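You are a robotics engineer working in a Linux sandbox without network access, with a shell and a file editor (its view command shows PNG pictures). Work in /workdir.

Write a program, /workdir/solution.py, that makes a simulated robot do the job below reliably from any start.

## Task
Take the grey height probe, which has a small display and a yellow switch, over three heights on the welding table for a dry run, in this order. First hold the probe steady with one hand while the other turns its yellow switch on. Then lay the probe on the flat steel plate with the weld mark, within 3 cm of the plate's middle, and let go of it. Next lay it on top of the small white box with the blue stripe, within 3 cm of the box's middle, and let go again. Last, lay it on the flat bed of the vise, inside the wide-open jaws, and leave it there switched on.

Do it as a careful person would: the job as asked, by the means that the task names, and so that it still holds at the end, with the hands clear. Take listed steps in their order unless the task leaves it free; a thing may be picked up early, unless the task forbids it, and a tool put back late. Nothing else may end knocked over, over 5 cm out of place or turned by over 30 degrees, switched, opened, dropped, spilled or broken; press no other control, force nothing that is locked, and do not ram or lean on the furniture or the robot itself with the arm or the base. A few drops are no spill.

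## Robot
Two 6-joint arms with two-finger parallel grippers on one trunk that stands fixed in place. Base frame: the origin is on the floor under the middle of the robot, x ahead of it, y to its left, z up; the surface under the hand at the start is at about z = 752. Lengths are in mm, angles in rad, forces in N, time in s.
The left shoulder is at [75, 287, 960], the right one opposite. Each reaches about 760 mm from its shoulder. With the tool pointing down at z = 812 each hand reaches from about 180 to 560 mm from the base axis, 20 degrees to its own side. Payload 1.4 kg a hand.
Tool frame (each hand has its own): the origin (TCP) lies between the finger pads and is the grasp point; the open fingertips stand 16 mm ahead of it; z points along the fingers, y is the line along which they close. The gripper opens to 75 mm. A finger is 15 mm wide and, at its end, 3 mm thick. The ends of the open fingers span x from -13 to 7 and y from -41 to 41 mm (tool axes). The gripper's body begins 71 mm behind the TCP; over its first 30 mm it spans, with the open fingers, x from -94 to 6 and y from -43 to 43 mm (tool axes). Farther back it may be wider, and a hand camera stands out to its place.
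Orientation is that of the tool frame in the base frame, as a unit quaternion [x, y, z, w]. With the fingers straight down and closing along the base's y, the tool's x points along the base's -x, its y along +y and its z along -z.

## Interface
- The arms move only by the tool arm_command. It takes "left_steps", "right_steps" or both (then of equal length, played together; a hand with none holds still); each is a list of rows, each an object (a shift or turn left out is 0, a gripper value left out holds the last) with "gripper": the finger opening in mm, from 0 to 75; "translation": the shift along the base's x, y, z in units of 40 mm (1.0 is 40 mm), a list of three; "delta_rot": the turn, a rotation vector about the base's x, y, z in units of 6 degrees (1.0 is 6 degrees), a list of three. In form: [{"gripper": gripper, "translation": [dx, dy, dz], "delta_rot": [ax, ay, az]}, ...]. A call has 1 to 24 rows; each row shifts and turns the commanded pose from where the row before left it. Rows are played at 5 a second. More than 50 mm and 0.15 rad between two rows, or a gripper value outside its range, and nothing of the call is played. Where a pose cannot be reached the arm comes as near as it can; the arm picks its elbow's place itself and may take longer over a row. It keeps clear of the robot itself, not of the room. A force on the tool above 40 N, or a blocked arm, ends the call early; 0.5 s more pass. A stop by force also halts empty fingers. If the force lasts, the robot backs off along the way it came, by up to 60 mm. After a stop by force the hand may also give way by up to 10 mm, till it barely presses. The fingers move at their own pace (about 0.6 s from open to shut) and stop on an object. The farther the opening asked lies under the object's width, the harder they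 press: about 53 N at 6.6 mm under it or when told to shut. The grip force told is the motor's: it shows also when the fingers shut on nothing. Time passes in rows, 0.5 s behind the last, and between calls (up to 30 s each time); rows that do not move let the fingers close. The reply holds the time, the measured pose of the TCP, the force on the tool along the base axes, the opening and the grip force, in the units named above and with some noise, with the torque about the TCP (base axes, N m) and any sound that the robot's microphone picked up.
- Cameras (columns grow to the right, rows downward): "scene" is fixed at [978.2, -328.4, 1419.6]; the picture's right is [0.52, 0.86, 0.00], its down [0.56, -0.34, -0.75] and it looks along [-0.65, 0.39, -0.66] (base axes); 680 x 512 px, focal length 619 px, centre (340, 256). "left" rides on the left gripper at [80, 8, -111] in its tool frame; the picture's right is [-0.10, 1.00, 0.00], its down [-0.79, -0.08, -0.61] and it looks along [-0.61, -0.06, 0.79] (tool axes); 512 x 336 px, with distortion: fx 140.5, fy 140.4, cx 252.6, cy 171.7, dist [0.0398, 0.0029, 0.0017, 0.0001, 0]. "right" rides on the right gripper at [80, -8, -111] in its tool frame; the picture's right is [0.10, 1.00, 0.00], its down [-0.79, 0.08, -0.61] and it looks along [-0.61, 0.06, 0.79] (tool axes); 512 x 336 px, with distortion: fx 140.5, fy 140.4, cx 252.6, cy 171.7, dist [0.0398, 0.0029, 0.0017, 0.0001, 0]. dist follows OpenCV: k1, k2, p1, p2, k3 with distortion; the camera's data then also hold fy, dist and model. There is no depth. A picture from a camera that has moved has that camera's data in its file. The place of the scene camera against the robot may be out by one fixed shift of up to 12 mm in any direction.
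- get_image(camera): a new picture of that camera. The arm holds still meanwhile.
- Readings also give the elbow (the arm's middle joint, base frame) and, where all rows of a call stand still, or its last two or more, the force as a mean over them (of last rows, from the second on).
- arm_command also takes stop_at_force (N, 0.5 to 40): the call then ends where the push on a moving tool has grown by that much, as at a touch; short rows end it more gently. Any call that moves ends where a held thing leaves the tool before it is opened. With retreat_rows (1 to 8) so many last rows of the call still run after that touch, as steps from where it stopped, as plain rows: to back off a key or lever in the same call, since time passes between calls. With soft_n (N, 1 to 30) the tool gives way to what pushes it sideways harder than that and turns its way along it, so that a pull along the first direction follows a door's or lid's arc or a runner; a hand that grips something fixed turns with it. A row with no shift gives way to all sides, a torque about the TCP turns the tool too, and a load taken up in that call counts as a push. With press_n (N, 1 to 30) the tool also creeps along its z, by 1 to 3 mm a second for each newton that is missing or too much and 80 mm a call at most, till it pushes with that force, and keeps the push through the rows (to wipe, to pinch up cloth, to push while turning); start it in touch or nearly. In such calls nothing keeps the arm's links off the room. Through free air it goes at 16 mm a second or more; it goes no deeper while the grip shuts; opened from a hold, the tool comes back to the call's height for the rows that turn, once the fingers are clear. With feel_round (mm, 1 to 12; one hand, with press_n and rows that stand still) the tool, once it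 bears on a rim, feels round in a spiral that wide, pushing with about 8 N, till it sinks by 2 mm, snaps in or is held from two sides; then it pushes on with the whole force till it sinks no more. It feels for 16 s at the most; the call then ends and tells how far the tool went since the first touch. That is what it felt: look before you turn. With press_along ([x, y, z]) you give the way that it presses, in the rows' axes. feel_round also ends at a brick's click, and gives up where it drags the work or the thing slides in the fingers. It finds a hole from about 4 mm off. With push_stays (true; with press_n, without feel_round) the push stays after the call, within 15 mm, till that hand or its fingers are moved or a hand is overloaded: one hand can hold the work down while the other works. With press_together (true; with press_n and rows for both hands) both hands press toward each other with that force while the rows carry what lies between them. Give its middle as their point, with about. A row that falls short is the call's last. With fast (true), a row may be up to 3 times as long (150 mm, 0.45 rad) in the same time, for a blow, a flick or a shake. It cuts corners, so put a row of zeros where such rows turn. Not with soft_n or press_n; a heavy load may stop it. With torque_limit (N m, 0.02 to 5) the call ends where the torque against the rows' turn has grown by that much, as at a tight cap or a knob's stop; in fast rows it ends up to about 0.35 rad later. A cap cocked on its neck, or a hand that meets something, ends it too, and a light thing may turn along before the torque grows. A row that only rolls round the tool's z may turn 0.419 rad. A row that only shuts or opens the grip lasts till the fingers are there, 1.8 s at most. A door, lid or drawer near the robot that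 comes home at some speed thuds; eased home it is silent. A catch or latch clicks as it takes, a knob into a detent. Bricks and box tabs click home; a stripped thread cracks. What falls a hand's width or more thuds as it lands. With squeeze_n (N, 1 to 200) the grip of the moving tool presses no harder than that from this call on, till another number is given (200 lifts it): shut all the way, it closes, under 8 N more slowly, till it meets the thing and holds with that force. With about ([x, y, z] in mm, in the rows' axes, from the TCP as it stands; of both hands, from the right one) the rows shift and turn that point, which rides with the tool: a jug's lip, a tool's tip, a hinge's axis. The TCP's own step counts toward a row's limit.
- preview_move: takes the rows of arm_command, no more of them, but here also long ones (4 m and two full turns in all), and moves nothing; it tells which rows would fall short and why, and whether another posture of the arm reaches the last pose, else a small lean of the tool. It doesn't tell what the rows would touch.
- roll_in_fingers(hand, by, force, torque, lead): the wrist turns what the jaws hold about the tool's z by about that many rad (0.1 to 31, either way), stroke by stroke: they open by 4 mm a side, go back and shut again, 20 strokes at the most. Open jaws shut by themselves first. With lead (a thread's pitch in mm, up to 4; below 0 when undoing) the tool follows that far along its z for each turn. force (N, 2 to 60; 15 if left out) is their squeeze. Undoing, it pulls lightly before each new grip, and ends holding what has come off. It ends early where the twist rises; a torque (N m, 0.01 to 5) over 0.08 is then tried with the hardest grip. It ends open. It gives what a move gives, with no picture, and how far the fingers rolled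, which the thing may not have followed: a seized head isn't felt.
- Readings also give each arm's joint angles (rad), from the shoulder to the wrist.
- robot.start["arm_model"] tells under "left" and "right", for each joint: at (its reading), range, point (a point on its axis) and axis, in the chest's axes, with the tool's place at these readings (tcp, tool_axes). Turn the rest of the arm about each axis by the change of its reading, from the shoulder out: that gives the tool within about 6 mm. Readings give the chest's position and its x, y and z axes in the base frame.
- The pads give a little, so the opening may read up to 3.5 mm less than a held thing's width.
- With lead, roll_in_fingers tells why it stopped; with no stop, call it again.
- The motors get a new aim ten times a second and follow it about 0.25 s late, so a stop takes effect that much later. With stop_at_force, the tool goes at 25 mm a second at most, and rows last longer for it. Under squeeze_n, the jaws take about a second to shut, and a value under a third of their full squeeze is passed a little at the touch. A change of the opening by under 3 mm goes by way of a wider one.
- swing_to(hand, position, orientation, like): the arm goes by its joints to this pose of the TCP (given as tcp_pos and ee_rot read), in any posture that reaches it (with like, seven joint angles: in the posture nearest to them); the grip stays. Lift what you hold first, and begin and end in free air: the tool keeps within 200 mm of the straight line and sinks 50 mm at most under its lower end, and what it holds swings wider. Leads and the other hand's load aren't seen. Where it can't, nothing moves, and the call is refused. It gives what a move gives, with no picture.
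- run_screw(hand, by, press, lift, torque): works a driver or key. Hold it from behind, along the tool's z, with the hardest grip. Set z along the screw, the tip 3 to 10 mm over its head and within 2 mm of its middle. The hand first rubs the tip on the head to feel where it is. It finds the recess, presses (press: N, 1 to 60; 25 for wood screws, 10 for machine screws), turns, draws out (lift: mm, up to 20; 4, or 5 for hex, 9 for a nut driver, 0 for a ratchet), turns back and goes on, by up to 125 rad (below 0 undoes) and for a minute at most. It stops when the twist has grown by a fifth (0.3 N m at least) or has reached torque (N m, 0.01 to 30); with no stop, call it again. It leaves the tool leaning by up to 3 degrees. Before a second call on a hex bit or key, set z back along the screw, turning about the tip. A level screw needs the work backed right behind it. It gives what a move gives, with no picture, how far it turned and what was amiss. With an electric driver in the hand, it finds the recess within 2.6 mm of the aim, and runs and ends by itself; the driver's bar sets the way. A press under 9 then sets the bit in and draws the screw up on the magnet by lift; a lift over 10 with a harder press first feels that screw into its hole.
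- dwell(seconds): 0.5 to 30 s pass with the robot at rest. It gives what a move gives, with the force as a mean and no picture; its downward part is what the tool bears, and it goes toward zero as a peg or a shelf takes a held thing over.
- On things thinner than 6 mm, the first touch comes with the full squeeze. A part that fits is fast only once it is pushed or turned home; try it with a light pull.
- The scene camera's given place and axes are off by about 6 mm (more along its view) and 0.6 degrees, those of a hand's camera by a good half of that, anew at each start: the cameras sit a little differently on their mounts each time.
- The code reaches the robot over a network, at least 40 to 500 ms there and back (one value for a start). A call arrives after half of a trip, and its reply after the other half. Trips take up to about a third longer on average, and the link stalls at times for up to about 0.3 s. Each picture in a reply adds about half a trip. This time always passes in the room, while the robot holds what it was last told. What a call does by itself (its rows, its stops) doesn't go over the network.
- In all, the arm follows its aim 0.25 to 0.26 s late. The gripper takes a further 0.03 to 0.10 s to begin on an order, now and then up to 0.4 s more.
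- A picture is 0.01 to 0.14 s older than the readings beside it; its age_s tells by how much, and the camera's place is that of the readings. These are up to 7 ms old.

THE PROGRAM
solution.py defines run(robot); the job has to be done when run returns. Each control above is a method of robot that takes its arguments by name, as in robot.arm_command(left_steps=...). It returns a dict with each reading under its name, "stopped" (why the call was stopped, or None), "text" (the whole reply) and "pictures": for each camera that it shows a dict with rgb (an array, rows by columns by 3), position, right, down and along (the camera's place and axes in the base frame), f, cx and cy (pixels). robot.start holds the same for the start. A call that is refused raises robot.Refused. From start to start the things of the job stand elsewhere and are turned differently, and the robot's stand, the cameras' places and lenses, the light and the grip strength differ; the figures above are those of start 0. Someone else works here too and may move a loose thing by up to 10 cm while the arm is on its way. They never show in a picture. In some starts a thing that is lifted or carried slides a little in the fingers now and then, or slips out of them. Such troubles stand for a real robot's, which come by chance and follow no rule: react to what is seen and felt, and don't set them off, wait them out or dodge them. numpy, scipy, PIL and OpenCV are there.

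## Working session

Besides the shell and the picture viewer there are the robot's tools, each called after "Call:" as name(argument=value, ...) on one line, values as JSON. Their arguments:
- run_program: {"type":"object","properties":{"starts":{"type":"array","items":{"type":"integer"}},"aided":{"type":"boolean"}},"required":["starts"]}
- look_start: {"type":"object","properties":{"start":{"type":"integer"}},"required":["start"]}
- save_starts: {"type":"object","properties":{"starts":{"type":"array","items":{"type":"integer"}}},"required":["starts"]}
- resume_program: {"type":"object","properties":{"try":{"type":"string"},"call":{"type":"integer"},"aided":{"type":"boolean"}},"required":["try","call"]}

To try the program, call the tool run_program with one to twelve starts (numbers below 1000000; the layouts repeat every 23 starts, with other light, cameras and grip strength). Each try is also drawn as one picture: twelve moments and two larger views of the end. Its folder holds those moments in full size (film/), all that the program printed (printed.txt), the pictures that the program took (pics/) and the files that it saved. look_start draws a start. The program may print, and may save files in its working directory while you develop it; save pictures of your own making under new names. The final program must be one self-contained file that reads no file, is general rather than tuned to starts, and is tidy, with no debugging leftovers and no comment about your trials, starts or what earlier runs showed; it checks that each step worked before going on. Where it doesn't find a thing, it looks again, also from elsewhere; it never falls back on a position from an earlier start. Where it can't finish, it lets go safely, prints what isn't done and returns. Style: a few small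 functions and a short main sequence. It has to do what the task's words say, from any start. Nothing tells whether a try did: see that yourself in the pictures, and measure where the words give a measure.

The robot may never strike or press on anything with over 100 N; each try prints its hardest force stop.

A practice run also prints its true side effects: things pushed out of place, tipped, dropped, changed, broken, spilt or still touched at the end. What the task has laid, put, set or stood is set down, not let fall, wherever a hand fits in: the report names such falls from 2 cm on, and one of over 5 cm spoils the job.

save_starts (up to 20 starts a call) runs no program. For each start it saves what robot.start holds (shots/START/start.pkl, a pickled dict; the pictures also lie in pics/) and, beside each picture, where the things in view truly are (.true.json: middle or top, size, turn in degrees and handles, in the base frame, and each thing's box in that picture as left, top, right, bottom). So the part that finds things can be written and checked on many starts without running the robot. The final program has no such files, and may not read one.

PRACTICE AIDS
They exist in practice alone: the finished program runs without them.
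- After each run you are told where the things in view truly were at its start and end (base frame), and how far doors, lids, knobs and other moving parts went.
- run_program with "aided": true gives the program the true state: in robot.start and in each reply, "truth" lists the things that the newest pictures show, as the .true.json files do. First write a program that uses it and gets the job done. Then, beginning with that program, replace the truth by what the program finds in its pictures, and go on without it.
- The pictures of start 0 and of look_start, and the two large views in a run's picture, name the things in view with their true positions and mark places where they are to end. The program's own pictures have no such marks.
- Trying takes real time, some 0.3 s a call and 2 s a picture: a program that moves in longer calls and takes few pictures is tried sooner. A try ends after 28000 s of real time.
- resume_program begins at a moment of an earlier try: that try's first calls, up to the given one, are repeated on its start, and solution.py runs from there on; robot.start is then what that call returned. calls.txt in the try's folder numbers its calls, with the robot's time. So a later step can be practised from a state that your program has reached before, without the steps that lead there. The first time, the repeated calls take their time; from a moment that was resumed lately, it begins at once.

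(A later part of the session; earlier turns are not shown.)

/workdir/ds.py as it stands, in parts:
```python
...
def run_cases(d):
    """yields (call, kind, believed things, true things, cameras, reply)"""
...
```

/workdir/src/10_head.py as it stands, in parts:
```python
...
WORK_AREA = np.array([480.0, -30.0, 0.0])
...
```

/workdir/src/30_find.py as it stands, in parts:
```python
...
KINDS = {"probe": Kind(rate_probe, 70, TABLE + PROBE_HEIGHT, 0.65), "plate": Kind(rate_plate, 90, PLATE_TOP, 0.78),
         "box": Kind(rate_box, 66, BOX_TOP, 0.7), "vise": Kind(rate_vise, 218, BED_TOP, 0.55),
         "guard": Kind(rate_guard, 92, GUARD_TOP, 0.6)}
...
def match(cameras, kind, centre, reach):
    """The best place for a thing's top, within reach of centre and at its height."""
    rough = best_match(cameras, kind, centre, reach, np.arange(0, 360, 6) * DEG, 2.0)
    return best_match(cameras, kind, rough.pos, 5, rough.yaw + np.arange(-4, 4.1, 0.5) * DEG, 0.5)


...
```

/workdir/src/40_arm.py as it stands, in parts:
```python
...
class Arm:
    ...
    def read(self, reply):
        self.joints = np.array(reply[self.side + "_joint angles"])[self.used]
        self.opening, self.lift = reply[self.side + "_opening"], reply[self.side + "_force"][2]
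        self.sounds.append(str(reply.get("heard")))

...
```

Call:
run_program(starts=[31,37,41,42,43,44,45,33], aided=true)

```text
start 31: the program ran to its end; ended at 524 s after 272 calls; force stops 0; side effects: none; picture: runs/016_start31/film.png
truly, at the start (base frame, mm): laser height probe middle [680.0, 229.0, 767.0], turned 0.0 degrees; probe switch middle [625.0, 229.0, 789.0], turned to -0.0 degrees (shut 0.0, open 60.0); weld test plate middle [425.0, -12.0, 758.0], turned 161.0 degrees; nozzle box middle [347.0, -157.0, 777.0], turned 96.0 degrees; vise bed top [592.0, 59.0, 802.0], turned -90.0 degrees; clear spatter guard middle [519.0, -169.0, 787.0], turned -96.0 degrees; vise screw middle [592.0, -213.0, 821.0], turned to 2700.0 degrees (shut 0.0, open 360.0); CLEAR key middle [436.0, 551.0, 812.0], slid to -0.0 (shut 0.0, open 2.0); GAS key middle [453.0, 529.0, 812.0], slid to -0.0 (shut 0.0, open 2.0); HOLD key middle [471.0, 506.0, 812.0], slid to -0.0 (shut 0.0, open 2.0); HOME key middle [459.0, 569.0, 812.0], slid to -0.0 (shut 0.0, open 2.0); DEL key middle [476.0, 547.0, 812.0], slid to -0.0 (shut 0.0, open 2.0); RUN key middle [488.0, 484.0, 812.0], slid to -0.0 (shut 0.0, open 2.0); REC key middle [494.0, 524.0, 812.0], slid to -0.0 (shut 0.0, open 2.0); vise jaw middle [592.0, -35.0, 822.0], slid to 30.0 (shut -70.0, open 36.0); Z plus key middle [481.0, 587.0, 812.0], slid to -0.0 (shut 0.0, open 2.0)
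truly, at the end (base frame, mm): laser height probe middle [597.0, 44.0, 817.0], turned 0.0 degrees; probe switch middle [541.0, 45.0, 839.0], turned to 60.0 degrees (shut 0.0, open 60.0); weld test plate middle [425.0, -12.0, 758.0], turned 161.0 degrees; nozzle box middle [347.0, -157.0, 777.0], turned 96.0 degrees; vise bed top [592.0, 59.0, 802.0], turned -90.0 degrees; HOLD key middle [471.0, 506.0, 812.0], slid to -0.0 (shut 0.0, open 2.0); GAS key middle [453.0, 529.0, 812.0], slid to -0.0 (shut 0.0, open 2.0); RUN key middle [488.0, 484.0, 812.0], slid to -0.0 (shut 0.0, open 2.0); CLEAR key middle [436.0, 551.0, 812.0], slid to -0.0 (shut 0.0, open 2.0); pendant enabling button middle [505.0, 395.0, 796.0], slid to -0.0 (shut 0.0, open 3.0); REC key middle [494.0, 524.0, 812.0], slid to -0.0 (shut 0.0, open 2.0); DEL key middle [476.0, 547.0, 812.0], slid to -0.0 (shut 0.0, open 2.0); SPEED key middle [511.0, 502.0, 812.0], slid to -0.0 (shut 0.0, open 2.0); HOME key middle [459.0, 569.0, 812.0], slid to -0.0 (shut 0.0, open 2.0); pendant stop button middle [560.0, 371.0, 836.0], slid to 0.0 (shut 0.0, open 6.0); X plus key middle [517.0, 542.0, 812.0], slid to -0.0 (shut 0.0, open 2.0)
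truly, parts that move: probe switch turns from 0 (shut) to 60 (open) degrees: -0 at the start, -0 to 60 on the way, 60 at the end; vise screw turns from 0 (shut) to 360 (open) degrees: 2700 at the start, 2700 to 2700 on the way, 2700 at the end; CLEAR key slides from 0 (shut) to 2 (open) mm: -0 at the start, -0 to -0 on the way, -0 at the end; GAS key slides from 0 (shut) to 2 (open) mm: -0 at the start, -0 to -0 on the way, -0 at the end; HOLD key slides from 0 (shut) to 2 (open) mm: -0 at the start, -0 to -0 on the way, -0 at the end; HOME key slides from 0 (shut) to 2 (open) mm: -0 at the start, -0 to -0 on the way, -0 at the end; DEL key slides from 0 (shut) to 2 (open) mm: -0 at the start, -0 to -0 on the way, -0 at the end; RUN key slides from 0 (shut) to 2 (open) mm: -0 at the start, -0 to -0 on the way, -0 at the end

start 37: the program did not end by itself; ended at 54 s after 26 calls; force stops 0; side effects: none; picture: runs/016_start37/film.png
truly, at the start (base frame, mm): laser height probe middle [546.0, 186.0, 767.0], turned 0.0 degrees; probe switch middle [491.0, 186.0, 789.0], turned to -0.0 degrees (shut 0.0, open 60.0); weld test plate middle [330.0, 112.0, 758.0], turned 6.0 degrees; nozzle box middle [321.0, -178.0, 777.0], turned 33.0 degrees; vise bed top [595.0, -2.0, 802.0], turned -90.0 degrees; clear spatter guard middle [522.0, -230.0, 787.0], turned -96.0 degrees; vise screw middle [595.0, -274.0, 821.0], turned to 2700.0 degrees (shut 0.0, open 360.0); vise jaw middle [595.0, -96.0, 822.0], slid to 30.0 (shut -70.0, open 36.0); machine vise middle [595.0, -60.0, 798.0], turned -90.0 degrees; pendant enabling button middle [555.0, 395.0, 796.0], slid to -0.0 (shut 0.0, open 3.0); pendant stop button middle [610.0, 371.0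, 836.0], slid to 0.0 (shut 0.0, open 6.0)
truly, at the end (base frame, mm): laser height probe middle [546.0, 186.0, 767.0], turned 0.0 degrees; probe switch middle [491.0, 186.0, 789.0], turned to -0.0 degrees (shut 0.0, open 60.0); weld test plate middle [330.0, 112.0, 758.0], turned 6.0 degrees; nozzle box middle [321.0, -178.0, 777.0], turned 33.0 degrees; vise bed top [595.0, -2.0, 802.0], turned -90.0 degrees; GAS key middle [503.0, 529.0, 812.0], slid to -0.0 (shut 0.0, open 2.0); HOLD key middle [521.0, 506.0, 812.0], slid to -0.0 (shut 0.0, open 2.0); RUN key middle [538.0, 484.0, 812.0], slid to -0.0 (shut 0.0, open 2.0); pendant enabling button middle [555.0, 395.0, 796.0], slid to -0.0 (shut 0.0, open 3.0); clear spatter guard middle [522.0, -230.0, 787.0], turned -96.0 degrees; SPEED key middle [561.0, 502.0, 812.0], slid to -0.0 (shut 0.0, open 2.0); pendant stop button middle [610.0, 371.0, 836.0], slid to 0.0 (shut 0.0, open 6.0); vise screw middle [595.0, -274.0, 821.0], turned to 2700.0 degrees (shut 0.0, open 360.0); RESET key middle [584.0, 520.0, 812.0], slid to -0.0 (shut 0.0, open 2.0); teach pendant middle [556.0, 539.0, 785.0], turned -142.0 degrees; pendant mode switch middle [701.0, 438.0, 826.0], turned to 0.0 degrees (shut 0.0, open 60.0)
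truly, parts that move: probe switch turns from 0 (shut) to 60 (open) degrees: -0 at the start, -0 to -0 on the way, -0 at the end; vise screw turns from 0 (shut) to 360 (open) degrees: 2700 at the start, 2700 to 2700 on the way, 2700 at the end; vise jaw slides from -70 (shut) to 36 (open) mm: 30 at the start, 30 to 30 on the way, 30 at the end; pendant enabling button slides from 0 (shut) to 3 (open) mm: -0 at the start, -0 to -0 on the way, -0 at the end; pendant stop button slides from 0 (shut) to 6 (open) mm: 0 at the start, 0 to 0 on the way, 0 at the end; RUN key slides from 0 (shut) to 2 (open) mm: -0 at the start, -0 to -0 on the way, -0 at the end; HOLD key slides from 0 (shut) to 2 (open) mm: -0 at the start, -0 to -0 on the way, -0 at the end; SPEED key slides from 0 (shut) to 2 (open) mm: -0 at the start, -0 to -0 on the way, -0 at the end

start 41: the program ran to its end; ended at 578 s after 290 calls; force stops 0; side effects: none; picture: runs/016_start41/film.png
truly, at the start (base frame, mm): laser height probe middle [607.0, 276.0, 767.0], turned 0.0 degrees; probe switch middle [552.0, 276.0, 789.0], turned to -0.0 degrees (shut 0.0, open 60.0); weld test plate middle [292.0, 186.0, 758.0], turned 103.0 degrees; nozzle box middle [397.0, -232.0, 777.0], turned 59.0 degrees; vise bed top [617.0, 59.0, 802.0], turned -90.0 degrees; clear spatter guard middle [544.0, -169.0, 787.0], turned -96.0 degrees; vise screw middle [617.0, -213.0, 821.0], turned to 2700.0 degrees (shut 0.0, open 360.0); pendant enabling button middle [505.0, 395.0, 796.0], slid to -0.0 (shut 0.0, open 3.0); pendant stop button middle [560.0, 371.0, 836.0], slid to 0.0 (shut 0.0, open 6.0); vise jaw middle [617.0, -35.0, 822.0], slid to 30.0 (shut -70.0, open 36.0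); RUN key middle [488.0, 484.0, 812.0], slid to -0.0 (shut 0.0, open 2.0); HOLD key middle [471.0, 506.0, 812.0], slid to -0.0 (shut 0.0, open 2.0); GAS key middle [453.0, 529.0, 812.0], slid to -0.0 (shut 0.0, open 2.0); machine vise middle [617.0, 1.0, 798.0], turned -90.0 degrees; SPEED key middle [511.0, 502.0, 812.0], slid to -0.0 (shut 0.0, open 2.0); CLEAR key middle [436.0, 551.0, 812.0], slid to -0.0 (shut 0.0, open 2.0)
truly, at the end (base frame, mm): laser height probe middle [624.0, 44.0, 817.0], turned -180.0 degrees; probe switch middle [679.0, 45.0, 839.0], turned to 60.0 degrees (shut 0.0, open 60.0); weld test plate middle [292.0, 186.0, 758.0], turned 103.0 degrees; nozzle box middle [397.0, -232.0, 777.0], turned 59.0 degrees; vise bed top [617.0, 59.0, 802.0], turned -90.0 degrees; CLEAR key middle [436.0, 551.0, 812.0], slid to -0.0 (shut 0.0, open 2.0); pendant enabling button middle [505.0, 395.0, 796.0], slid to -0.0 (shut 0.0, open 3.0); pendant stop button middle [560.0, 371.0, 836.0], slid to 0.0 (shut 0.0, open 6.0); teach pendant middle [506.0, 539.0, 785.0], turned -142.0 degrees; clear spatter guard middle [544.0, -169.0, 787.0], turned -96.0 degrees; pendant mode switch middle [651.0, 438.0, 826.0], turned to 0.0 degrees (shut 0.0, open 60.0); vise screw middle [617.0, -213.0, 821.0], turned to 2700.0 degrees (shut 0.0, open 360.0)
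truly, parts that move: probe switch turns from 0 (shut) to 60 (open) degrees: -0 at the start, -0 to 60 on the way, 60 at the end; vise screw turns from 0 (shut) to 360 (open) degrees: 2700 at the start, 2700 to 2700 on the way, 2700 at the end; pendant enabling button slides from 0 (shut) to 3 (open) mm: -0 at the start, -0 to -0 on the way, -0 at the end; pendant stop button slides from 0 (shut) to 6 (open) mm: 0 at the start, 0 to 0 on the way, 0 at the end; vise jaw slides from -70 (shut) to 36 (open) mm: 30 at the start, 30 to 30 on the way, 30 at the end; RUN key slides from 0 (shut) to 2 (open) mm: -0 at the start, -0 to -0 on the way, -0 at the end; HOLD key slides from 0 (shut) to 2 (open) mm: -0 at the start, -0 to -0 on the way, -0 at the end; GAS key slides from 0 (shut) to 2 (open) mm: -0 at the start, -0 to -0 on the way, -0 at the end

start 42: the program ran to its end; ended at 539 s after 265 calls; force stops 0; side effects: none; picture: runs/016_start42/film.png
truly, at the start (base frame, mm): laser height probe middle [569.0, 151.0, 767.0], turned 0.0 degrees; probe switch middle [514.0, 151.0, 789.0], turned to -0.0 degrees (shut 0.0, open 60.0); weld test plate middle [370.0, 122.0, 758.0], turned -80.0 degrees; nozzle box middle [369.0, -248.0, 777.0], turned 8.0 degrees; vise bed top [645.0, 44.0, 802.0], turned -90.0 degrees; clear spatter guard middle [572.0, -184.0, 787.0], turned -96.0 degrees; vise screw middle [645.0, -228.0, 821.0], turned to 2700.0 degrees (shut 0.0, open 360.0); vise jaw middle [645.0, -50.0, 822.0], slid to 30.0 (shut -70.0, open 36.0); machine vise middle [645.0, -14.0, 798.0], turned -90.0 degrees; pendant enabling button middle [605.0, 295.0, 796.0], slid to -0.0 (shut 0.0, open 3.0); GAS key middle [553.0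, 429.0, 812.0], slid to -0.0 (shut 0.0, open 2.0); HOLD key middle [571.0, 406.0, 812.0], slid to -0.0 (shut 0.0, open 2.0); RUN key middle [588.0, 384.0, 812.0], slid to -0.0 (shut 0.0, open 2.0); pendant stop button middle [660.0, 271.0, 836.0], slid to 0.0 (shut 0.0, open 6.0); REC key middle [594.0, 424.0, 812.0], slid to -0.0 (shut 0.0, open 2.0); SPEED key middle [611.0, 402.0, 812.0], slid to -0.0 (shut 0.0, open 2.0)
truly, at the end (base frame, mm): laser height probe middle [654.0, 26.0, 817.0], turned 179.0 degrees; probe switch middle [710.0, 25.0, 839.0], turned to 60.0 degrees (shut 0.0, open 60.0); weld test plate middle [370.0, 122.0, 758.0], turned -80.0 degrees; nozzle box middle [369.0, -248.0, 777.0], turned 8.0 degrees; vise bed top [645.0, 44.0, 802.0], turned -90.0 degrees; CLEAR key middle [536.0, 451.0, 812.0], slid to -0.0 (shut 0.0, open 2.0); GAS key middle [553.0, 429.0, 812.0], slid to -0.0 (shut 0.0, open 2.0); HOME key middle [559.0, 469.0, 812.0], slid to -0.0 (shut 0.0, open 2.0); HOLD key middle [571.0, 406.0, 812.0], slid to -0.0 (shut 0.0, open 2.0); DEL key middle [576.0, 447.0, 812.0], slid to -0.0 (shut 0.0, open 2.0); RUN key middle [588.0, 384.0, 812.0], slid to -0.0 (shut 0.0, open 2.0); REC key middle [594.0, 424.0, 812.0], slid to -0.0 (shut 0.0, open 2.0); Z plus key middle [581.0, 487.0, 812.0], slid to -0.0 (shut 0.0, open 2.0); Y plus key middle [599.0, 465.0, 812.0], slid to -0.0 (shut 0.0, open 2.0); SPEED key middle [611.0, 402.0, 812.0], slid to -0.0 (shut 0.0, open 2.0); X plus key middle [617.0, 442.0, 812.0], slid to -0.0 (shut 0.0, open 2.0)
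truly, parts that move: probe switch turns from 0 (shut) to 60 (open) degrees: -0 at the start, -0 to 60 on the way, 60 at the end; vise screw turns from 0 (shut) to 360 (open) degrees: 2700 at the start, 2700 to 2700 on the way, 2700 at the end; vise jaw slides from -70 (shut) to 36 (open) mm: 30 at the start, 30 to 30 on the way, 30 at the end; pendant enabling button slides from 0 (shut) to 3 (open) mm: -0 at the start, -0 to -0 on the way, -0 at the end; GAS key slides from 0 (shut) to 2 (open) mm: -0 at the start, -0 to -0 on the way, -0 at the end; HOLD key slides from 0 (shut) to 2 (open) mm: -0 at the start, -0 to -0 on the way, -0 at the end; RUN key slides from 0 (shut) to 2 (open) mm: -0 at the start, -0 to -0 on the way, -0 at the end; pendant stop button slides from 0 (shut) to 6 (open) mm: 0 at the start, 0 to 0 on the way, 0 at the end

start 43: the program ran to its end; ended at 572 s after 291 calls; force stops 0; side effects: none; picture: runs/016_start43/film.png
truly, at the start (base frame, mm): laser height probe middle [697.0, 180.0, 767.0], turned 0.0 degrees; probe switch middle [642.0, 180.0, 789.0], turned to -0.0 degrees (shut 0.0, open 60.0); weld test plate middle [431.0, -19.0, 758.0], turned -161.0 degrees; nozzle box middle [460.0, -222.0, 777.0], turned -28.0 degrees; vise bed top [645.0, -39.0, 802.0], turned -90.0 degrees; clear spatter guard middle [572.0, -267.0, 787.0], turned -96.0 degrees; vise screw middle [645.0, -311.0, 821.0], turned to 2700.0 degrees (shut 0.0, open 360.0); vise jaw middle [645.0, -133.0, 822.0], slid to 30.0 (shut -70.0, open 36.0); machine vise middle [645.0, -97.0, 798.0], turned -90.0 degrees; CLEAR key middle [536.0, 551.0, 812.0], slid to -0.0 (shut 0.0, open 2.0); GAS key middle [553.0, 529.0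, 812.0], slid to -0.0 (shut 0.0, open 2.0); HOME key middle [559.0, 569.0, 812.0], slid to -0.0 (shut 0.0, open 2.0); HOLD key middle [571.0, 506.0, 812.0], slid to -0.0 (shut 0.0, open 2.0); DEL key middle [576.0, 547.0, 812.0], slid to -0.0 (shut 0.0, open 2.0); RUN key middle [588.0, 484.0, 812.0], slid to -0.0 (shut 0.0, open 2.0); REC key middle [594.0, 524.0, 812.0], slid to -0.0 (shut 0.0, open 2.0)
truly, at the end (base frame, mm): laser height probe middle [654.0, -49.0, 817.0], turned -180.0 degrees; probe switch middle [709.0, -49.0, 839.0], turned to 60.0 degrees (shut 0.0, open 60.0); weld test plate middle [431.0, -19.0, 758.0], turned -161.0 degrees; nozzle box middle [460.0, -222.0, 777.0], turned -28.0 degrees; vise bed top [645.0, -39.0, 802.0], turned -90.0 degrees; CLEAR key middle [536.0, 551.0, 812.0], slid to -0.0 (shut 0.0, open 2.0); GAS key middle [553.0, 529.0, 812.0], slid to -0.0 (shut 0.0, open 2.0); HOLD key middle [571.0, 506.0, 812.0], slid to -0.0 (shut 0.0, open 2.0); RUN key middle [588.0, 484.0, 812.0], slid to -0.0 (shut 0.0, open 2.0); clear spatter guard middle [572.0, -267.0, 787.0], turned -96.0 degrees; pendant enabling button middle [605.0, 395.0, 796.0], slid to -0.0 (shut 0.0, open 3.0); HOME key middle [559.0, 569.0, 812.0], slid to -0.0 (shut 0.0, open 2.0); DEL key middle [576.0, 547.0, 812.0], slid to -0.0 (shut 0.0, open 2.0); REC key middle [594.0, 524.0, 812.0], slid to -0.0 (shut 0.0, open 2.0); SPEED key middle [611.0, 502.0, 812.0], slid to -0.0 (shut 0.0, open 2.0); Z plus key middle [581.0, 587.0, 812.0], slid to -0.0 (shut 0.0, open 2.0)
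truly, parts that move: probe switch turns from 0 (shut) to 60 (open) degrees: -0 at the start, -0 to 60 on the way, 60 at the end; vise screw turns from 0 (shut) to 360 (open) degrees: 2700 at the start, 2700 to 2700 on the way, 2700 at the end; vise jaw slides from -70 (shut) to 36 (open) mm: 30 at the start, 30 to 30 on the way, 30 at the end; CLEAR key slides from 0 (shut) to 2 (open) mm: -0 at the start, -0 to -0 on the way, -0 at the end; GAS key slides from 0 (shut) to 2 (open) mm: -0 at the start, -0 to -0 on the way, -0 at the end; HOME key slides from 0 (shut) to 2 (open) mm: -0 at the start, -0 to -0 on the way, -0 at the end; HOLD key slides from 0 (shut) to 2 (open) mm: -0 at the start, -0 to -0 on the way, -0 at the end; DEL key slides from 0 (shut) to 2 (open) mm: -0 at the start, -0 to -0 on the way, -0 at the end

start 44: the program ran to its end; ended at 737 s after 351 calls; force stops 0; side effects: none; picture: runs/016_start44/film.png
truly, at the start (base frame, mm): laser height probe middle [486.0, -20.0, 767.0], turned 0.0 degrees; probe switch middle [431.0, -20.0, 789.0], turned to -0.0 degrees (shut 0.0, open 60.0); weld test plate middle [263.0, -260.0, 758.0], turned -164.0 degrees; nozzle box middle [421.0, -354.0, 777.0], turned 144.0 degrees; vise bed top [595.0, -210.0, 802.0], turned -90.0 degrees; CLEAR key middle [486.0, 451.0, 812.0], slid to -0.0 (shut 0.0, open 2.0); GAS key middle [503.0, 429.0, 812.0], slid to -0.0 (shut 0.0, open 2.0); HOLD key middle [521.0, 406.0, 812.0], slid to -0.0 (shut 0.0, open 2.0); RUN key middle [538.0, 384.0, 812.0], slid to -0.0 (shut 0.0, open 2.0); pendant enabling button middle [555.0, 295.0, 796.0], slid to -0.0 (shut 0.0, open 3.0); HOME key middle [509.0, 469.0, 812.0], slid to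 -0.0 (shut 0.0, open 2.0); DEL key middle [526.0, 447.0, 812.0], slid to -0.0 (shut 0.0, open 2.0); REC key middle [544.0, 424.0, 812.0], slid to -0.0 (shut 0.0, open 2.0); SPEED key middle [561.0, 402.0, 812.0], slid to -0.0 (shut 0.0, open 2.0); vise jaw middle [595.0, -304.0, 822.0], slid to 30.0 (shut -70.0, open 36.0); clear spatter guard middle [522.0, -438.0, 787.0], turned -96.0 degrees
truly, at the end (base frame, mm): laser height probe middle [595.0, -224.0, 817.0], turned 180.0 degrees; probe switch middle [650.0, -224.0, 839.0], turned to 60.0 degrees (shut 0.0, open 60.0); weld test plate middle [263.0, -260.0, 758.0], turned -164.0 degrees; nozzle box middle [421.0, -354.0, 777.0], turned 144.0 degrees; vise bed top [595.0, -210.0, 802.0], turned -90.0 degrees; CLEAR key middle [486.0, 451.0, 812.0], slid to -0.0 (shut 0.0, open 2.0); GAS key middle [503.0, 429.0, 812.0], slid to -0.0 (shut 0.0, open 2.0); HOLD key middle [521.0, 406.0, 812.0], slid to -0.0 (shut 0.0, open 2.0); HOME key middle [509.0, 469.0, 812.0], slid to -0.0 (shut 0.0, open 2.0); DEL key middle [526.0, 447.0, 812.0], slid to -0.0 (shut 0.0, open 2.0); RUN key middle [538.0, 384.0, 812.0], slid to -0.0 (shut 0.0, open 2.0); clear spatter guard middle [522.0, -438.0, 787.0], turned -96.0 degrees; REC key middle [544.0, 424.0, 812.0], slid to -0.0 (shut 0.0, open 2.0); Z plus key middle [532.0, 487.0, 812.0], slid to -0.0 (shut 0.0, open 2.0); SPEED key middle [561.0, 402.0, 812.0], slid to -0.0 (shut 0.0, open 2.0); Y plus key middle [549.0, 464.0, 812.0], slid to -0.0 (shut 0.0, open 2.0)
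truly, parts that move: probe switch turns from 0 (shut) to 60 (open) degrees: -0 at the start, -0 to 60 on the way, 60 at the end; CLEAR key slides from 0 (shut) to 2 (open) mm: -0 at the start, -0 to -0 on the way, -0 at the end; GAS key slides from 0 (shut) to 2 (open) mm: -0 at the start, -0 to -0 on the way, -0 at the end; HOLD key slides from 0 (shut) to 2 (open) mm: -0 at the start, -0 to -0 on the way, -0 at the end; RUN key slides from 0 (shut) to 2 (open) mm: -0 at the start, -0 to -0 on the way, -0 at the end; pendant enabling button slides from 0 (shut) to 3 (open) mm: -0 at the start, -0 to -0 on the way, -0 at the end; HOME key slides from 0 (shut) to 2 (open) mm: -0 at the start, -0 to -0 on the way, -0 at the end; DEL key slides from 0 (shut) to 2 (open) mm: -0 at the start, -0 to -0 on the way, -0 at the end

start 45: the program ran to its end; ended at 275 s after 64 calls; force stops 0; side effects: none; picture: runs/016_start45/film.png
truly, at the start (base frame, mm): laser height probe middle [705.0, 37.0, 767.0], turned 0.0 degrees; probe switch middle [649.0, 37.0, 789.0], turned to -0.0 degrees (shut 0.0, open 60.0); weld test plate middle [356.0, -83.0, 758.0], turned 20.0 degrees; nozzle box middle [397.0, -268.0, 777.0], turned -127.0 degrees; vise bed top [645.0, -139.0, 802.0], turned -90.0 degrees; CLEAR key middle [536.0, 501.0, 812.0], slid to -0.0 (shut 0.0, open 2.0); GAS key middle [553.0, 479.0, 812.0], slid to -0.0 (shut 0.0, open 2.0); HOME key middle [559.0, 519.0, 812.0], slid to -0.0 (shut 0.0, open 2.0); HOLD key middle [571.0, 456.0, 812.0], slid to -0.0 (shut 0.0, open 2.0); DEL key middle [576.0, 497.0, 812.0], slid to -0.0 (shut 0.0, open 2.0); RUN key middle [588.0, 434.0, 812.0], slid to -0.0 (shut 0.0, open 2.0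); Z plus key middle [582.0, 537.0, 812.0], slid to -0.0 (shut 0.0, open 2.0); REC key middle [594.0, 474.0, 812.0], slid to -0.0 (shut 0.0, open 2.0); Y plus key middle [599.0, 514.0, 812.0], slid to -0.0 (shut 0.0, open 2.0); SPEED key middle [611.0, 452.0, 812.0], slid to -0.0 (shut 0.0, open 2.0); X plus key middle [617.0, 492.0, 812.0], slid to -0.0 (shut 0.0, open 2.0)
truly, at the end (base frame, mm): laser height probe middle [705.0, 37.0, 767.0], turned 0.0 degrees; probe switch middle [649.0, 37.0, 789.0], turned to -0.0 degrees (shut 0.0, open 60.0); weld test plate middle [356.0, -83.0, 758.0], turned 20.0 degrees; nozzle box middle [397.0, -268.0, 777.0], turned -127.0 degrees; vise bed top [645.0, -139.0, 802.0], turned -90.0 degrees; CLEAR key middle [536.0, 501.0, 812.0], slid to -0.0 (shut 0.0, open 2.0); GAS key middle [553.0, 479.0, 812.0], slid to -0.0 (shut 0.0, open 2.0); clear spatter guard middle [572.0, -367.0, 787.0], turned -96.0 degrees; HOLD key middle [571.0, 456.0, 812.0], slid to -0.0 (shut 0.0, open 2.0); HOME key middle [559.0, 519.0, 812.0], slid to -0.0 (shut 0.0, open 2.0); RUN key middle [588.0, 434.0, 812.0], slid to -0.0 (shut 0.0, open 2.0); DEL key middle [576.0, 497.0, 812.0], slid to -0.0 (shut 0.0, open 2.0); REC key middle [594.0, 474.0, 812.0], slid to -0.0 (shut 0.0, open 2.0); pendant enabling button middle [605.0, 345.0, 796.0], slid to -0.0 (shut 0.0, open 3.0); SPEED key middle [611.0, 452.0, 812.0], slid to -0.0 (shut 0.0, open 2.0); Z plus key middle [582.0, 537.0, 812.0], slid to -0.0 (shut 0.0, open 2.0)
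truly, parts that move: probe switch turns from 0 (shut) to 60 (open) degrees: -0 at the start, -0 to -0 on the way, -0 at the end; CLEAR key slides from 0 (shut) to 2 (open) mm: -0 at the start, -0 to -0 on the way, -0 at the end; GAS key slides from 0 (shut) to 2 (open) mm: -0 at the start, -0 to -0 on the way, -0 at the end; HOME key slides from 0 (shut) to 2 (open) mm: -0 at the start, -0 to -0 on the way, -0 at the end; HOLD key slides from 0 (shut) to 2 (open) mm: -0 at the start, -0 to -0 on the way, -0 at the end; DEL key slides from 0 (shut) to 2 (open) mm: -0 at the start, -0 to -0 on the way, -0 at the end; RUN key slides from 0 (shut) to 2 (open) mm: -0 at the start, -0 to -0 on the way, -0 at the end; Z plus key slides from 0 (shut) to 2 (open) mm: -0 at the start, -0 to -0 on the way, -0 at the end
Gave up: no hand can take the probe to the switch.
Not done: switch the probe on, lay the probe on the plate, lay the probe on the box, lay the probe on the vise.

start 33: the program ran to its end; ended at 822 s after 361 calls; force stops 0; side effects: none; picture: runs/016_start33/film.png
truly, at the start (base frame, mm): laser height probe middle [691.0, 129.0, 767.0], turned 0.0 degrees; probe switch middle [635.0, 129.0, 789.0], turned to -0.0 degrees (shut 0.0, open 60.0); weld test plate middle [449.0, -43.0, 758.0], turned 13.0 degrees; nozzle box middle [458.0, -248.0, 777.0], turned -3.0 degrees; vise bed top [658.0, 9.0, 802.0], turned -90.0 degrees; CLEAR key middle [486.0, 501.0, 812.0], slid to -0.0 (shut 0.0, open 2.0); GAS key middle [503.0, 479.0, 812.0], slid to -0.0 (shut 0.0, open 2.0); HOME key middle [509.0, 519.0, 812.0], slid to -0.0 (shut 0.0, open 2.0); HOLD key middle [521.0, 456.0, 812.0], slid to -0.0 (shut 0.0, open 2.0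); DEL key middle [526.0, 497.0, 812.0], slid to -0.0 (shut 0.0, open 2.0); RUN key middle [538.0, 434.0, 812.0], slid to -0.0 (shut 0.0, open 2.0); Z plus key middle [532.0, 537.0, 812.0], slid to -0.0 (shut 0.0, open 2.0); REC key middle [544.0, 474.0, 812.0], slid to -0.0 (shut 0.0, open 2.0); Y plus key middle [549.0, 514.0, 812.0], slid to -0.0 (shut 0.0, open 2.0); SPEED key middle [561.0, 452.0, 812.0], slid to -0.0 (shut 0.0, open 2.0); X plus key middle [567.0, 492.0, 812.0], slid to -0.0 (shut 0.0, open 2.0)
truly, at the end (base frame, mm): laser height probe middle [669.0, -7.0, 817.0], turned 177.0 degrees; probe switch middle [725.0, -10.0, 839.0], turned to 60.0 degrees (shut 0.0, open 60.0); weld test plate middle [449.0, -43.0, 758.0], turned 13.0 degrees; nozzle box middle [458.0, -248.0, 777.0], turned -3.0 degrees; vise bed top [658.0, 9.0, 802.0], turned -90.0 degrees; CLEAR key middle [486.0, 501.0, 812.0], slid to -0.0 (shut 0.0, open 2.0); GAS key middle [503.0, 479.0, 812.0], slid to -0.0 (shut 0.0, open 2.0); HOLD key middle [521.0, 456.0, 812.0], slid to -0.0 (shut 0.0, open 2.0); RUN key middle [538.0, 434.0, 812.0], slid to -0.0 (shut 0.0, open 2.0); HOME key middle [509.0, 519.0, 812.0], slid to -0.0 (shut 0.0, open 2.0); DEL key middle [526.0, 497.0, 812.0], slid to -0.0 (shut 0.0, open 2.0); REC key middle [544.0, 474.0, 812.0], slid to -0.0 (shut 0.0, open 2.0); pendant enabling button middle [555.0, 345.0, 796.0], slid to -0.0 (shut 0.0, open 3.0); SPEED key middle [561.0, 452.0, 812.0], slid to -0.0 (shut 0.0, open 2.0); Z plus key middle [532.0, 537.0, 812.0], slid to -0.0 (shut 0.0, open 2.0); Y plus key middle [549.0, 514.0, 812.0], slid to -0.0 (shut 0.0, open 2.0)
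truly, parts that move: probe switch turns from 0 (shut) to 60 (open) degrees: -0 at the start, -0 to 60 on the way, 60 at the end; CLEAR key slides from 0 (shut) to 2 (open) mm: -0 at the start, -0 to -0 on the way, -0 at the end; GAS key slides from 0 (shut) to 2 (open) mm: -0 at the start, -0 to -0 on the way, -0 at the end; HOME key slides from 0 (shut) to 2 (open) mm: -0 at the start, -0 to -0 on the way, -0 at the end; HOLD key slides from 0 (shut) to 2 (open) mm: -0 at the start, -0 to -0 on the way, -0 at the end; DEL key slides from 0 (shut) to 2 (open) mm: -0 at the start, -0 to -0 on the way, -0 at the end; RUN key slides from 0 (shut) to 2 (open) mm: -0 at the start, -0 to -0 on the way, -0 at the end; Z plus key slides from 0 (shut) to 2 (open) mm: -0 at the start, -0 to -0 on the way, -0 at the end
```

```bash
cd /workdir; cat runs/016_start37/printed.txt | tail; tail -5 runs/016_start37/calls.txt | cut -c1-200; ls runs/016_start37; mv runs/016_start37 tmp/; python3 tr.py 016; python3 rel.py 016; grep -h cpu runs/016*/trace.txt; head -40 runs/016_start45/trace.txt | cut -c1-200
```

```text
22 44.5 s get_image
23 49.5 s arm_command
24 49.6 s get_image
25 53.8 s arm_command
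26 53.9 s get_image
calls.txt
film
film.png
pics
printed.txt
solution.py
016_start31 SWITCH_ON; #24L 0 50 0; #75R180 40 46; click; #120 NOT probe(35); PLATE; #120L 0 12 0; BOX; #171R180 0 0; #187 NOT plate(130); #190 box(130) err[-7. -4. 25.] -11d s0.71 tilt0; #217 box(130) err[-8. -2. 25.] -6d s0.78 tilt0; #217 guard() err[-149.   34.   35.] 16d s1.18 tilt0; VISE; #217L 0 32 12
016_start33 SWITCH_ON; #24L 0 50 0; #77R180 40 46; !grip missed the probe; SWITCH_ON; #107L0 0 0; #156R180 40 46; click; #199 NOT probe(35); PLATE; #199L180 12 0; #219 NOT plate(130); BOX; #257R180 0 0; #277 NOT plate(130); #277 NOT box(130); #304 NOT box(130); VISE; #304L180 50 24
016_start41 SWITCH_ON; #24L 0 24 0; #78 guard() err[-162.  -13.   35.] -25d s0.99 tilt0; #78R180 40 46; click; #116 NOT probe(35); PLATE; #116L0 0 0; #135 NOT box(130); #166 NOT plate(130); #166 guard() err[-170.  -27.   35.] -25d s0.93 tilt0; BOX; #166R180 24 0; #190 NOT box(130); #218 NOT box(130); #218 guard() err[-136.  -38.   35.] 66d s0.82 tilt0; VISE; #218L180 50 24; #267 NOT probe()
016_start42 SWITCH_ON; #24L 0 44 12; #74R180 40 46; click; PLATE; #114L0 0 0; #135 NOT plate(130); BOX; #167R180 24 0; #216 NOT box(130); VISE; #216L180 50 24
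016_start43 SWITCH_ON; #24L 0 50 0; #74R180 40 46; click; #117 NOT probe(35); PLATE; #117L0 0 0; #121 learn left False [0.  4.2 1.5] [-2.1  0.6 -0.2] mount [ 1.5  2.7 -0.1]; #132 SLIP; !hand was stopped on its way or lost its load; PLATE; #146L180 0 0; #165 NOT plate(130); #165 NOT box(130); BOX; #197R180 0 12; #218 NOT box(130); #243 NOT box(130); VISE; #243R180 50 24; #259 learn right False [-6.1 -2.5 10.2] [-1.9  0.4  1.2] mount [ 0.9 -0.8  3. ]
016_start44 #24 guard() err[114. 750.  35.] -48d s0.87 tilt0; SWITCH_ON; #24L 0 24 0; #74 guard() err[-91. 126.  35.] 58d s0.66 tilt0; #74R180 40 46; !probe is not where it was; #107 guard() err[-99. 134.  35.] 56d s0.69 tilt0; SWITCH_ON; #107L 0 12 0; #158 guard() err[110. 751.  35.] -48d s0.61 tilt0; #158R180 40 46; click; PLATE; #201L 0 50 0; #259 NOT plate(130); #259 guard() err[-100.  134.   35.] 57d s0.68 tilt0; BOX; #259R180 0 24; #278 NOT box(130); #305 NOT box(130); #305 guard() err[-84. 110.  35.] 60d s0.64 tilt0; VISE; #305R180 38 24; #351 NOT guard()
016_start45 SWITCH_ON; TROUBLE no hand can take the probe to the switch; SWITCH_ON; TROUBLE no hand can take the probe to the switch; SWITCH_ON; TROUBLE no hand can take the probe to the switch; SWITCH_ON; TROUBLE no hand can take the probe to the switch; SWITCH_ON; TROUBLE no hand can take the probe to the switch; SWITCH_ON; TROUBLE no hand can take the probe to the switch
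016_start31 table fall0; table fall0; plate 1 fall0; box 4 fall0; vise 5,-15 fall2 Fmax 13
016_start33 table fall0; table fall0; table fall0; plate 3 fall0; box 4 fall1; vise 12,-18 fall4 tilt4>0 Fmax 17
016_start41 table fall3; table fall0; plate 4 fall0; box 3 fall0; vise 7,-15 fall2 Fmax 13
016_start42 table fall4 tilt3>0; table fall0; plate 5 fall3; box 3 fall0; vise 10,-19 fall2 Fmax 12
016_start43 table fall0; table fall0; plate 1 fall0; box 3 fall7 tilt8>0; vise 9,-10 fall2 Fmax 12
016_start44 table fall1; table fall0; table fall1; table fall0; plate 3 fall0; box 4 fall0; vise 0,-14 fall2 Fmax 14
016_start45  Fmax 13
cpu 268.042543731
cpu 328.308352109
cpu 342.185257895
cpu 277.98595747400003
cpu 302.464585852
cpu 334.59756136100003
cpu 327.06341148900003
#0 survey 
  #3 learn left True [ -3.6 -11.1   8.9] [-1.1 -5.6 -0.2] mount [ 1.7 -1.1  0.5]
  #5 learn left True [-5.2 -3.  -5. ] [ 0.3 -0.6  0. ] mount [ 1.8 -1.4 -2.3]
  #7 learn left True [-3.6 -5.9  0.8] [ 0.1 -0.4 -0.1] mount [-2.3 -0.2  0.1]
  #9 learn left True [ 0.7  3.5 -1.7] [-1.1 -0.8 -0.2] mount [-2.3  0.8 -0.8]
  #11 learn left True [ 1.1 -3.1 -0.2] [ 0.1 -0.1 -0.2] mount [-1.3 -0.  -0.6]
  #14 learn right True [ -5.1 -10.4  -3. ] [-3.7  1.8 -0.2] mount [-0.4  0.2 -0.2]
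  #16 learn right True [-1.6  1.2 -1.4] [ 0.   0.2 -0.3] mount [-0.9  0.3 -1.7]
  #18 learn right True [ 6.2  0.2 -3.6] [-0.2  0.2  0. ] mount [ 3.2 -1.2 -3.1]
  #20 learn right True [ 4.4  1.2 -3.3] [ 0.1 -0.9 -0.1] mount [ 2.3 -4.1 -5.8]
  #22 learn right True [-2.7  0.7 -2.1] [-0.  -0.5  0.2] mount [ 3.  -4.8 -5. ]
  #24 locate vise () True [ 641. -155.  802.] 90d s=1.18 TRUE [ 641.6 -143.4  802. ] -90.0 tilt None sw -0.0
  #24 locate plate () True [353.4 -86.9 764. ] -160d s=1.48 TRUE [352.6 -87.4 758. ] 20.0 tilt 0 sw -0.0
  #24 locate box () True [ 391.9 -269.5  802. ] -126d s=1.54 TRUE [ 393.6 -272.4  777. ] -127.0 tilt 0 sw -0.0
  #24 locate probe () True [701.  34. 782.] 0d s=1.18 TRUE [701.6  32.6 767. ] 0.0 tilt 0 sw -0.0
  #24 locate guard () True [ 551.7 -370.9  822. ] -94d s=1.07 TRUE [ 568.6 -371.4  787. ] -96.0 tilt 0 sw -0.0
#24 switch_on 
  #24 move_probe  ['switch', 'plate', 'box', 'vise']
    TROUBLE no hand can take the probe to the switch
  TROUBLE no hand can take the probe to the switch
#24 clear_hands 
#24 survey 
  #27 learn left True [ 1.1  1.8 -0.9] [0.  0.1 0.3] mount [-1.2  0.1 -0.4]
  #30 learn right True [ 0.4 -2.5  0. ] [-0.   0.2 -0.3] mount [ 3.  -4.9 -5.2]
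  #32 locate plate (130,) True [352.7 -86.1 764. ] -159d s=1.24 TRUE [352.6 -87.4 758. ] 20.0 tilt 0 sw -0.0
  #32 locate box (130,) True [ 391.7 -270.6  802. ] -126d s=1.40 TRUE [ 393.6 -272.4  777. ] -127.0 tilt 0 sw -0.0
  #32 locate probe () True [701.5  33.5 782. ] 0d s=0.87 TRUE [701.6  32.6 767. ] 0.0 tilt 0 sw -0.0
  #32 locate guard () True [ 552.1 -372.4  822. ] -96d s=0.93 TRUE [ 568.6 -371.4  787. ] -96.0 tilt 0 sw -0.0
#32 switch_on 
  #32 move_probe  ['switch', 'plate', 'box', 'vise']
    TROUBLE no hand can take the probe to the switch
  TROUBLE no hand can take the probe to the switch
#32 clear_hands 
#32 survey 
  #35 learn left True [ 0.1  0.3 -0.3] [ 0.1 -0.1  0.2] mount [-1.2  0.1 -0.4]
  #38 learn right True [-0.2 -1.4  0.3] [ 0.1  0.  -0.1] mount [ 3.  -5.  -5.2]
  #40 locate plate (130,) True [352.3 -86.3 764. ] -158d s=1.24 TRUE [352.6 -87.4 758. ] 20.0 tilt 0 sw -0.0
  #40 locate box (130,) True [ 391.9 -269.4  802. ] -124d s=1.42 TRUE [ 393.6 -272.4  777. ] -127.0 tilt 0 sw -0.0
  #40 locate probe () True [701.5  33.5 782. ] 0d s=0.87 TRUE [701.6  32.6 767. ] 0.0 tilt 0 sw -0.0
  #40 locate guard () True [ 552.9 -365.   822. ] -96d s=0.90 TRUE [ 568.6 -371.4  787. ] -96.0 tilt 0 sw -0.0
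```

```bash
cd /workdir && ls -la --time-style=full-iso tmp/016_start37 tmp/016_start37/pics | head -30; ls -ld --time-style=full-iso runs/016*; cat tmp/016_start37/calls.txt | head -30; OMP_NUM_THREADS=1 python3 - <<'EOF'
exec(open('ds.py').read())
import resource
for call,kind,bel,true,cs,rep in run_cases('016_start45'):
    t=time.process_time(); r=match(cs,kind,np.r_[WORK_AREA[:2],KINDS[kind].top],380); print(kind,len(cs),r,time.process_time()-t,resource.getrusage(0).ru_maxrss/1e3)
    if kind=='guard': break
EOF
```

```text
tmp/016_start37:
total 1368
drwxr-xr-x 4 agent agent    4096 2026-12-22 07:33:10.543046125 +0000 .
drwxr-xr-x 4 agent agent   12288 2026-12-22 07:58:29.197049471 +0000 ..
-rw-r--r-- 1 agent agent     526 1970-01-01 00:00:00.000000000 +0000 calls.txt
drwxr-xr-x 2 agent agent    4096 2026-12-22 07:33:10.159046111 +0000 film
-rw-r--r-- 1 agent agent 1315611 1970-01-01 00:00:00.000000000 +0000 film.png
drwxr-xr-x 2 agent agent    4096 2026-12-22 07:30:17.583674259 +0000 pics
-rw-r--r-- 1 agent agent       0 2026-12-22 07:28:35.308729615 +0000 printed.txt
-rw-r--r-- 1 agent agent   51470 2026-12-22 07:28:34.756076878 +0000 solution.py

tmp/016_start37/pics:
total 4436
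drwxr-xr-x 2 agent agent   4096 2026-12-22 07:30:17.583674259 +0000 .
drwxr-xr-x 4 agent agent   4096 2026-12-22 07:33:10.543046125 +0000 ..
-rw-r--r-- 1 agent agent    275 1970-01-01 00:00:00.000000000 +0000 000_left.json
-rw-r--r-- 1 agent agent 241347 1970-01-01 00:00:00.000000000 +0000 000_left.png
-rw-r--r-- 1 agent agent    271 1970-01-01 00:00:00.000000000 +0000 000_right.json
-rw-r--r-- 1 agent agent 234409 1970-01-01 00:00:00.000000000 +0000 000_right.png
-rw-r--r-- 1 agent agent    196 1970-01-01 00:00:00.000000000 +0000 000_scene.json
-rw-r--r-- 1 agent agent 484072 1970-01-01 00:00:00.000000000 +0000 000_scene.png
-rw-r--r-- 1 agent agent    196 1970-01-01 00:00:00.000000000 +0000 001_scene.json
-rw-r--r-- 1 agent agent 483820 1970-01-01 00:00:00.000000000 +0000 001_scene.png
-rw-r--r-- 1 agent agent    274 1970-01-01 00:00:00.000000000 +0000 003_left.json
-rw-r--r-- 1 agent agent 232210 1970-01-01 00:00:00.000000000 +0000 003_left.png
-rw-r--r-- 1 agent agent    272 1970-01-01 00:00:00.000000000 +0000 006_left.json
-rw-r--r-- 1 agent agent 223742 1970-01-01 00:00:00.000000000 +0000 006_left.png
-rw-r--r-- 1 agent agent    271 1970-01-01 00:00:00.000000000 +0000 009_left.json
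-rw-r--r-- 1 agent agent 221822 1970-01-01 00:00:00.000000000 +0000 009_left.png
-rw-r--r-- 1 agent agent    274 1970-01-01 00:00:00.000000000 +0000 011_left.json
drwxr-xr-x 4 agent agent 4096 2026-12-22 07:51:01.011085249 +0000 runs/016_start31
drwxr-xr-x 4 agent agent 4096 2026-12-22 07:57:09.763098727 +0000 runs/016_start33
drwxr-xr-x 4 agent agent 4096 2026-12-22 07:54:23.231092640 +0000 runs/016_start41
drwxr-xr-x 4 agent agent 4096 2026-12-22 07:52:43.031088978 +0000 runs/016_start42
drwxr-xr-x 4 agent agent 4096 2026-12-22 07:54:24.115092673 +0000 runs/016_start43
drwxr-xr-x 4 agent agent 4096 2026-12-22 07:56:08.975096505 +0000 runs/016_start44
drwxr-xr-x 4 agent agent 4096 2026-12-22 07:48:11.903079069 +0000 runs/016_start45
1 0.1 s get_image
2 4.2 s arm_command
3 4.3 s get_image
4 8.6 s arm_command
5 8.7 s get_image
6 13.8 s arm_command
7 13.8 s get_image
8 16.7 s arm_command
9 16.8 s get_image
10 22.1 s arm_command
11 22.2 s get_image
12 26.4 s arm_command
13 29.3 s arm_command
14 29.4 s get_image
15 33.7 s arm_command
16 33.8 s get_image
17 38.8 s arm_command
18 38.8 s get_image
19 41.5 s dwell
20 41.6 s get_image
21 44.4 s arm_command
22 44.5 s get_image
23 49.5 s arm_command
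24 49.6 s get_image
25 53.8 s arm_command
26 53.9 s get_image
vise 11 Thing(pos=array([ 641.01, -155.01,  802.  ]), yaw=np.float64(1.5620696805349255), score=np.float64(1.1845985600854454)) 65.95894875100001 707.44
plate 11 Thing(pos=array([353.42, -86.9 , 764.  ]), yaw=np.float64(-2.792526803190927), score=np.float64(1.4789152281884586)) 12.533403200999999 707.44
box 11 Thing(pos=array([ 391.93, -269.46,  802.  ]), yaw=np.float64(-2.2078415037728267), score=np.float64(1.5380647106975054)) 17.322195348999998 707.44
probe 11 Thing(pos=array([701.,  34., 782.]), yaw=np.float64(0.0), score=np.float64(1.1775428662609513)) 15.789555534000002 707.44
guard 11 Thing(pos=array([ 551.75, -370.89,  822.  ]), yaw=np.float64(-1.6493361431346412), score=np.float64(1.0728619427513342)) 18.507895149000007 707.44
```

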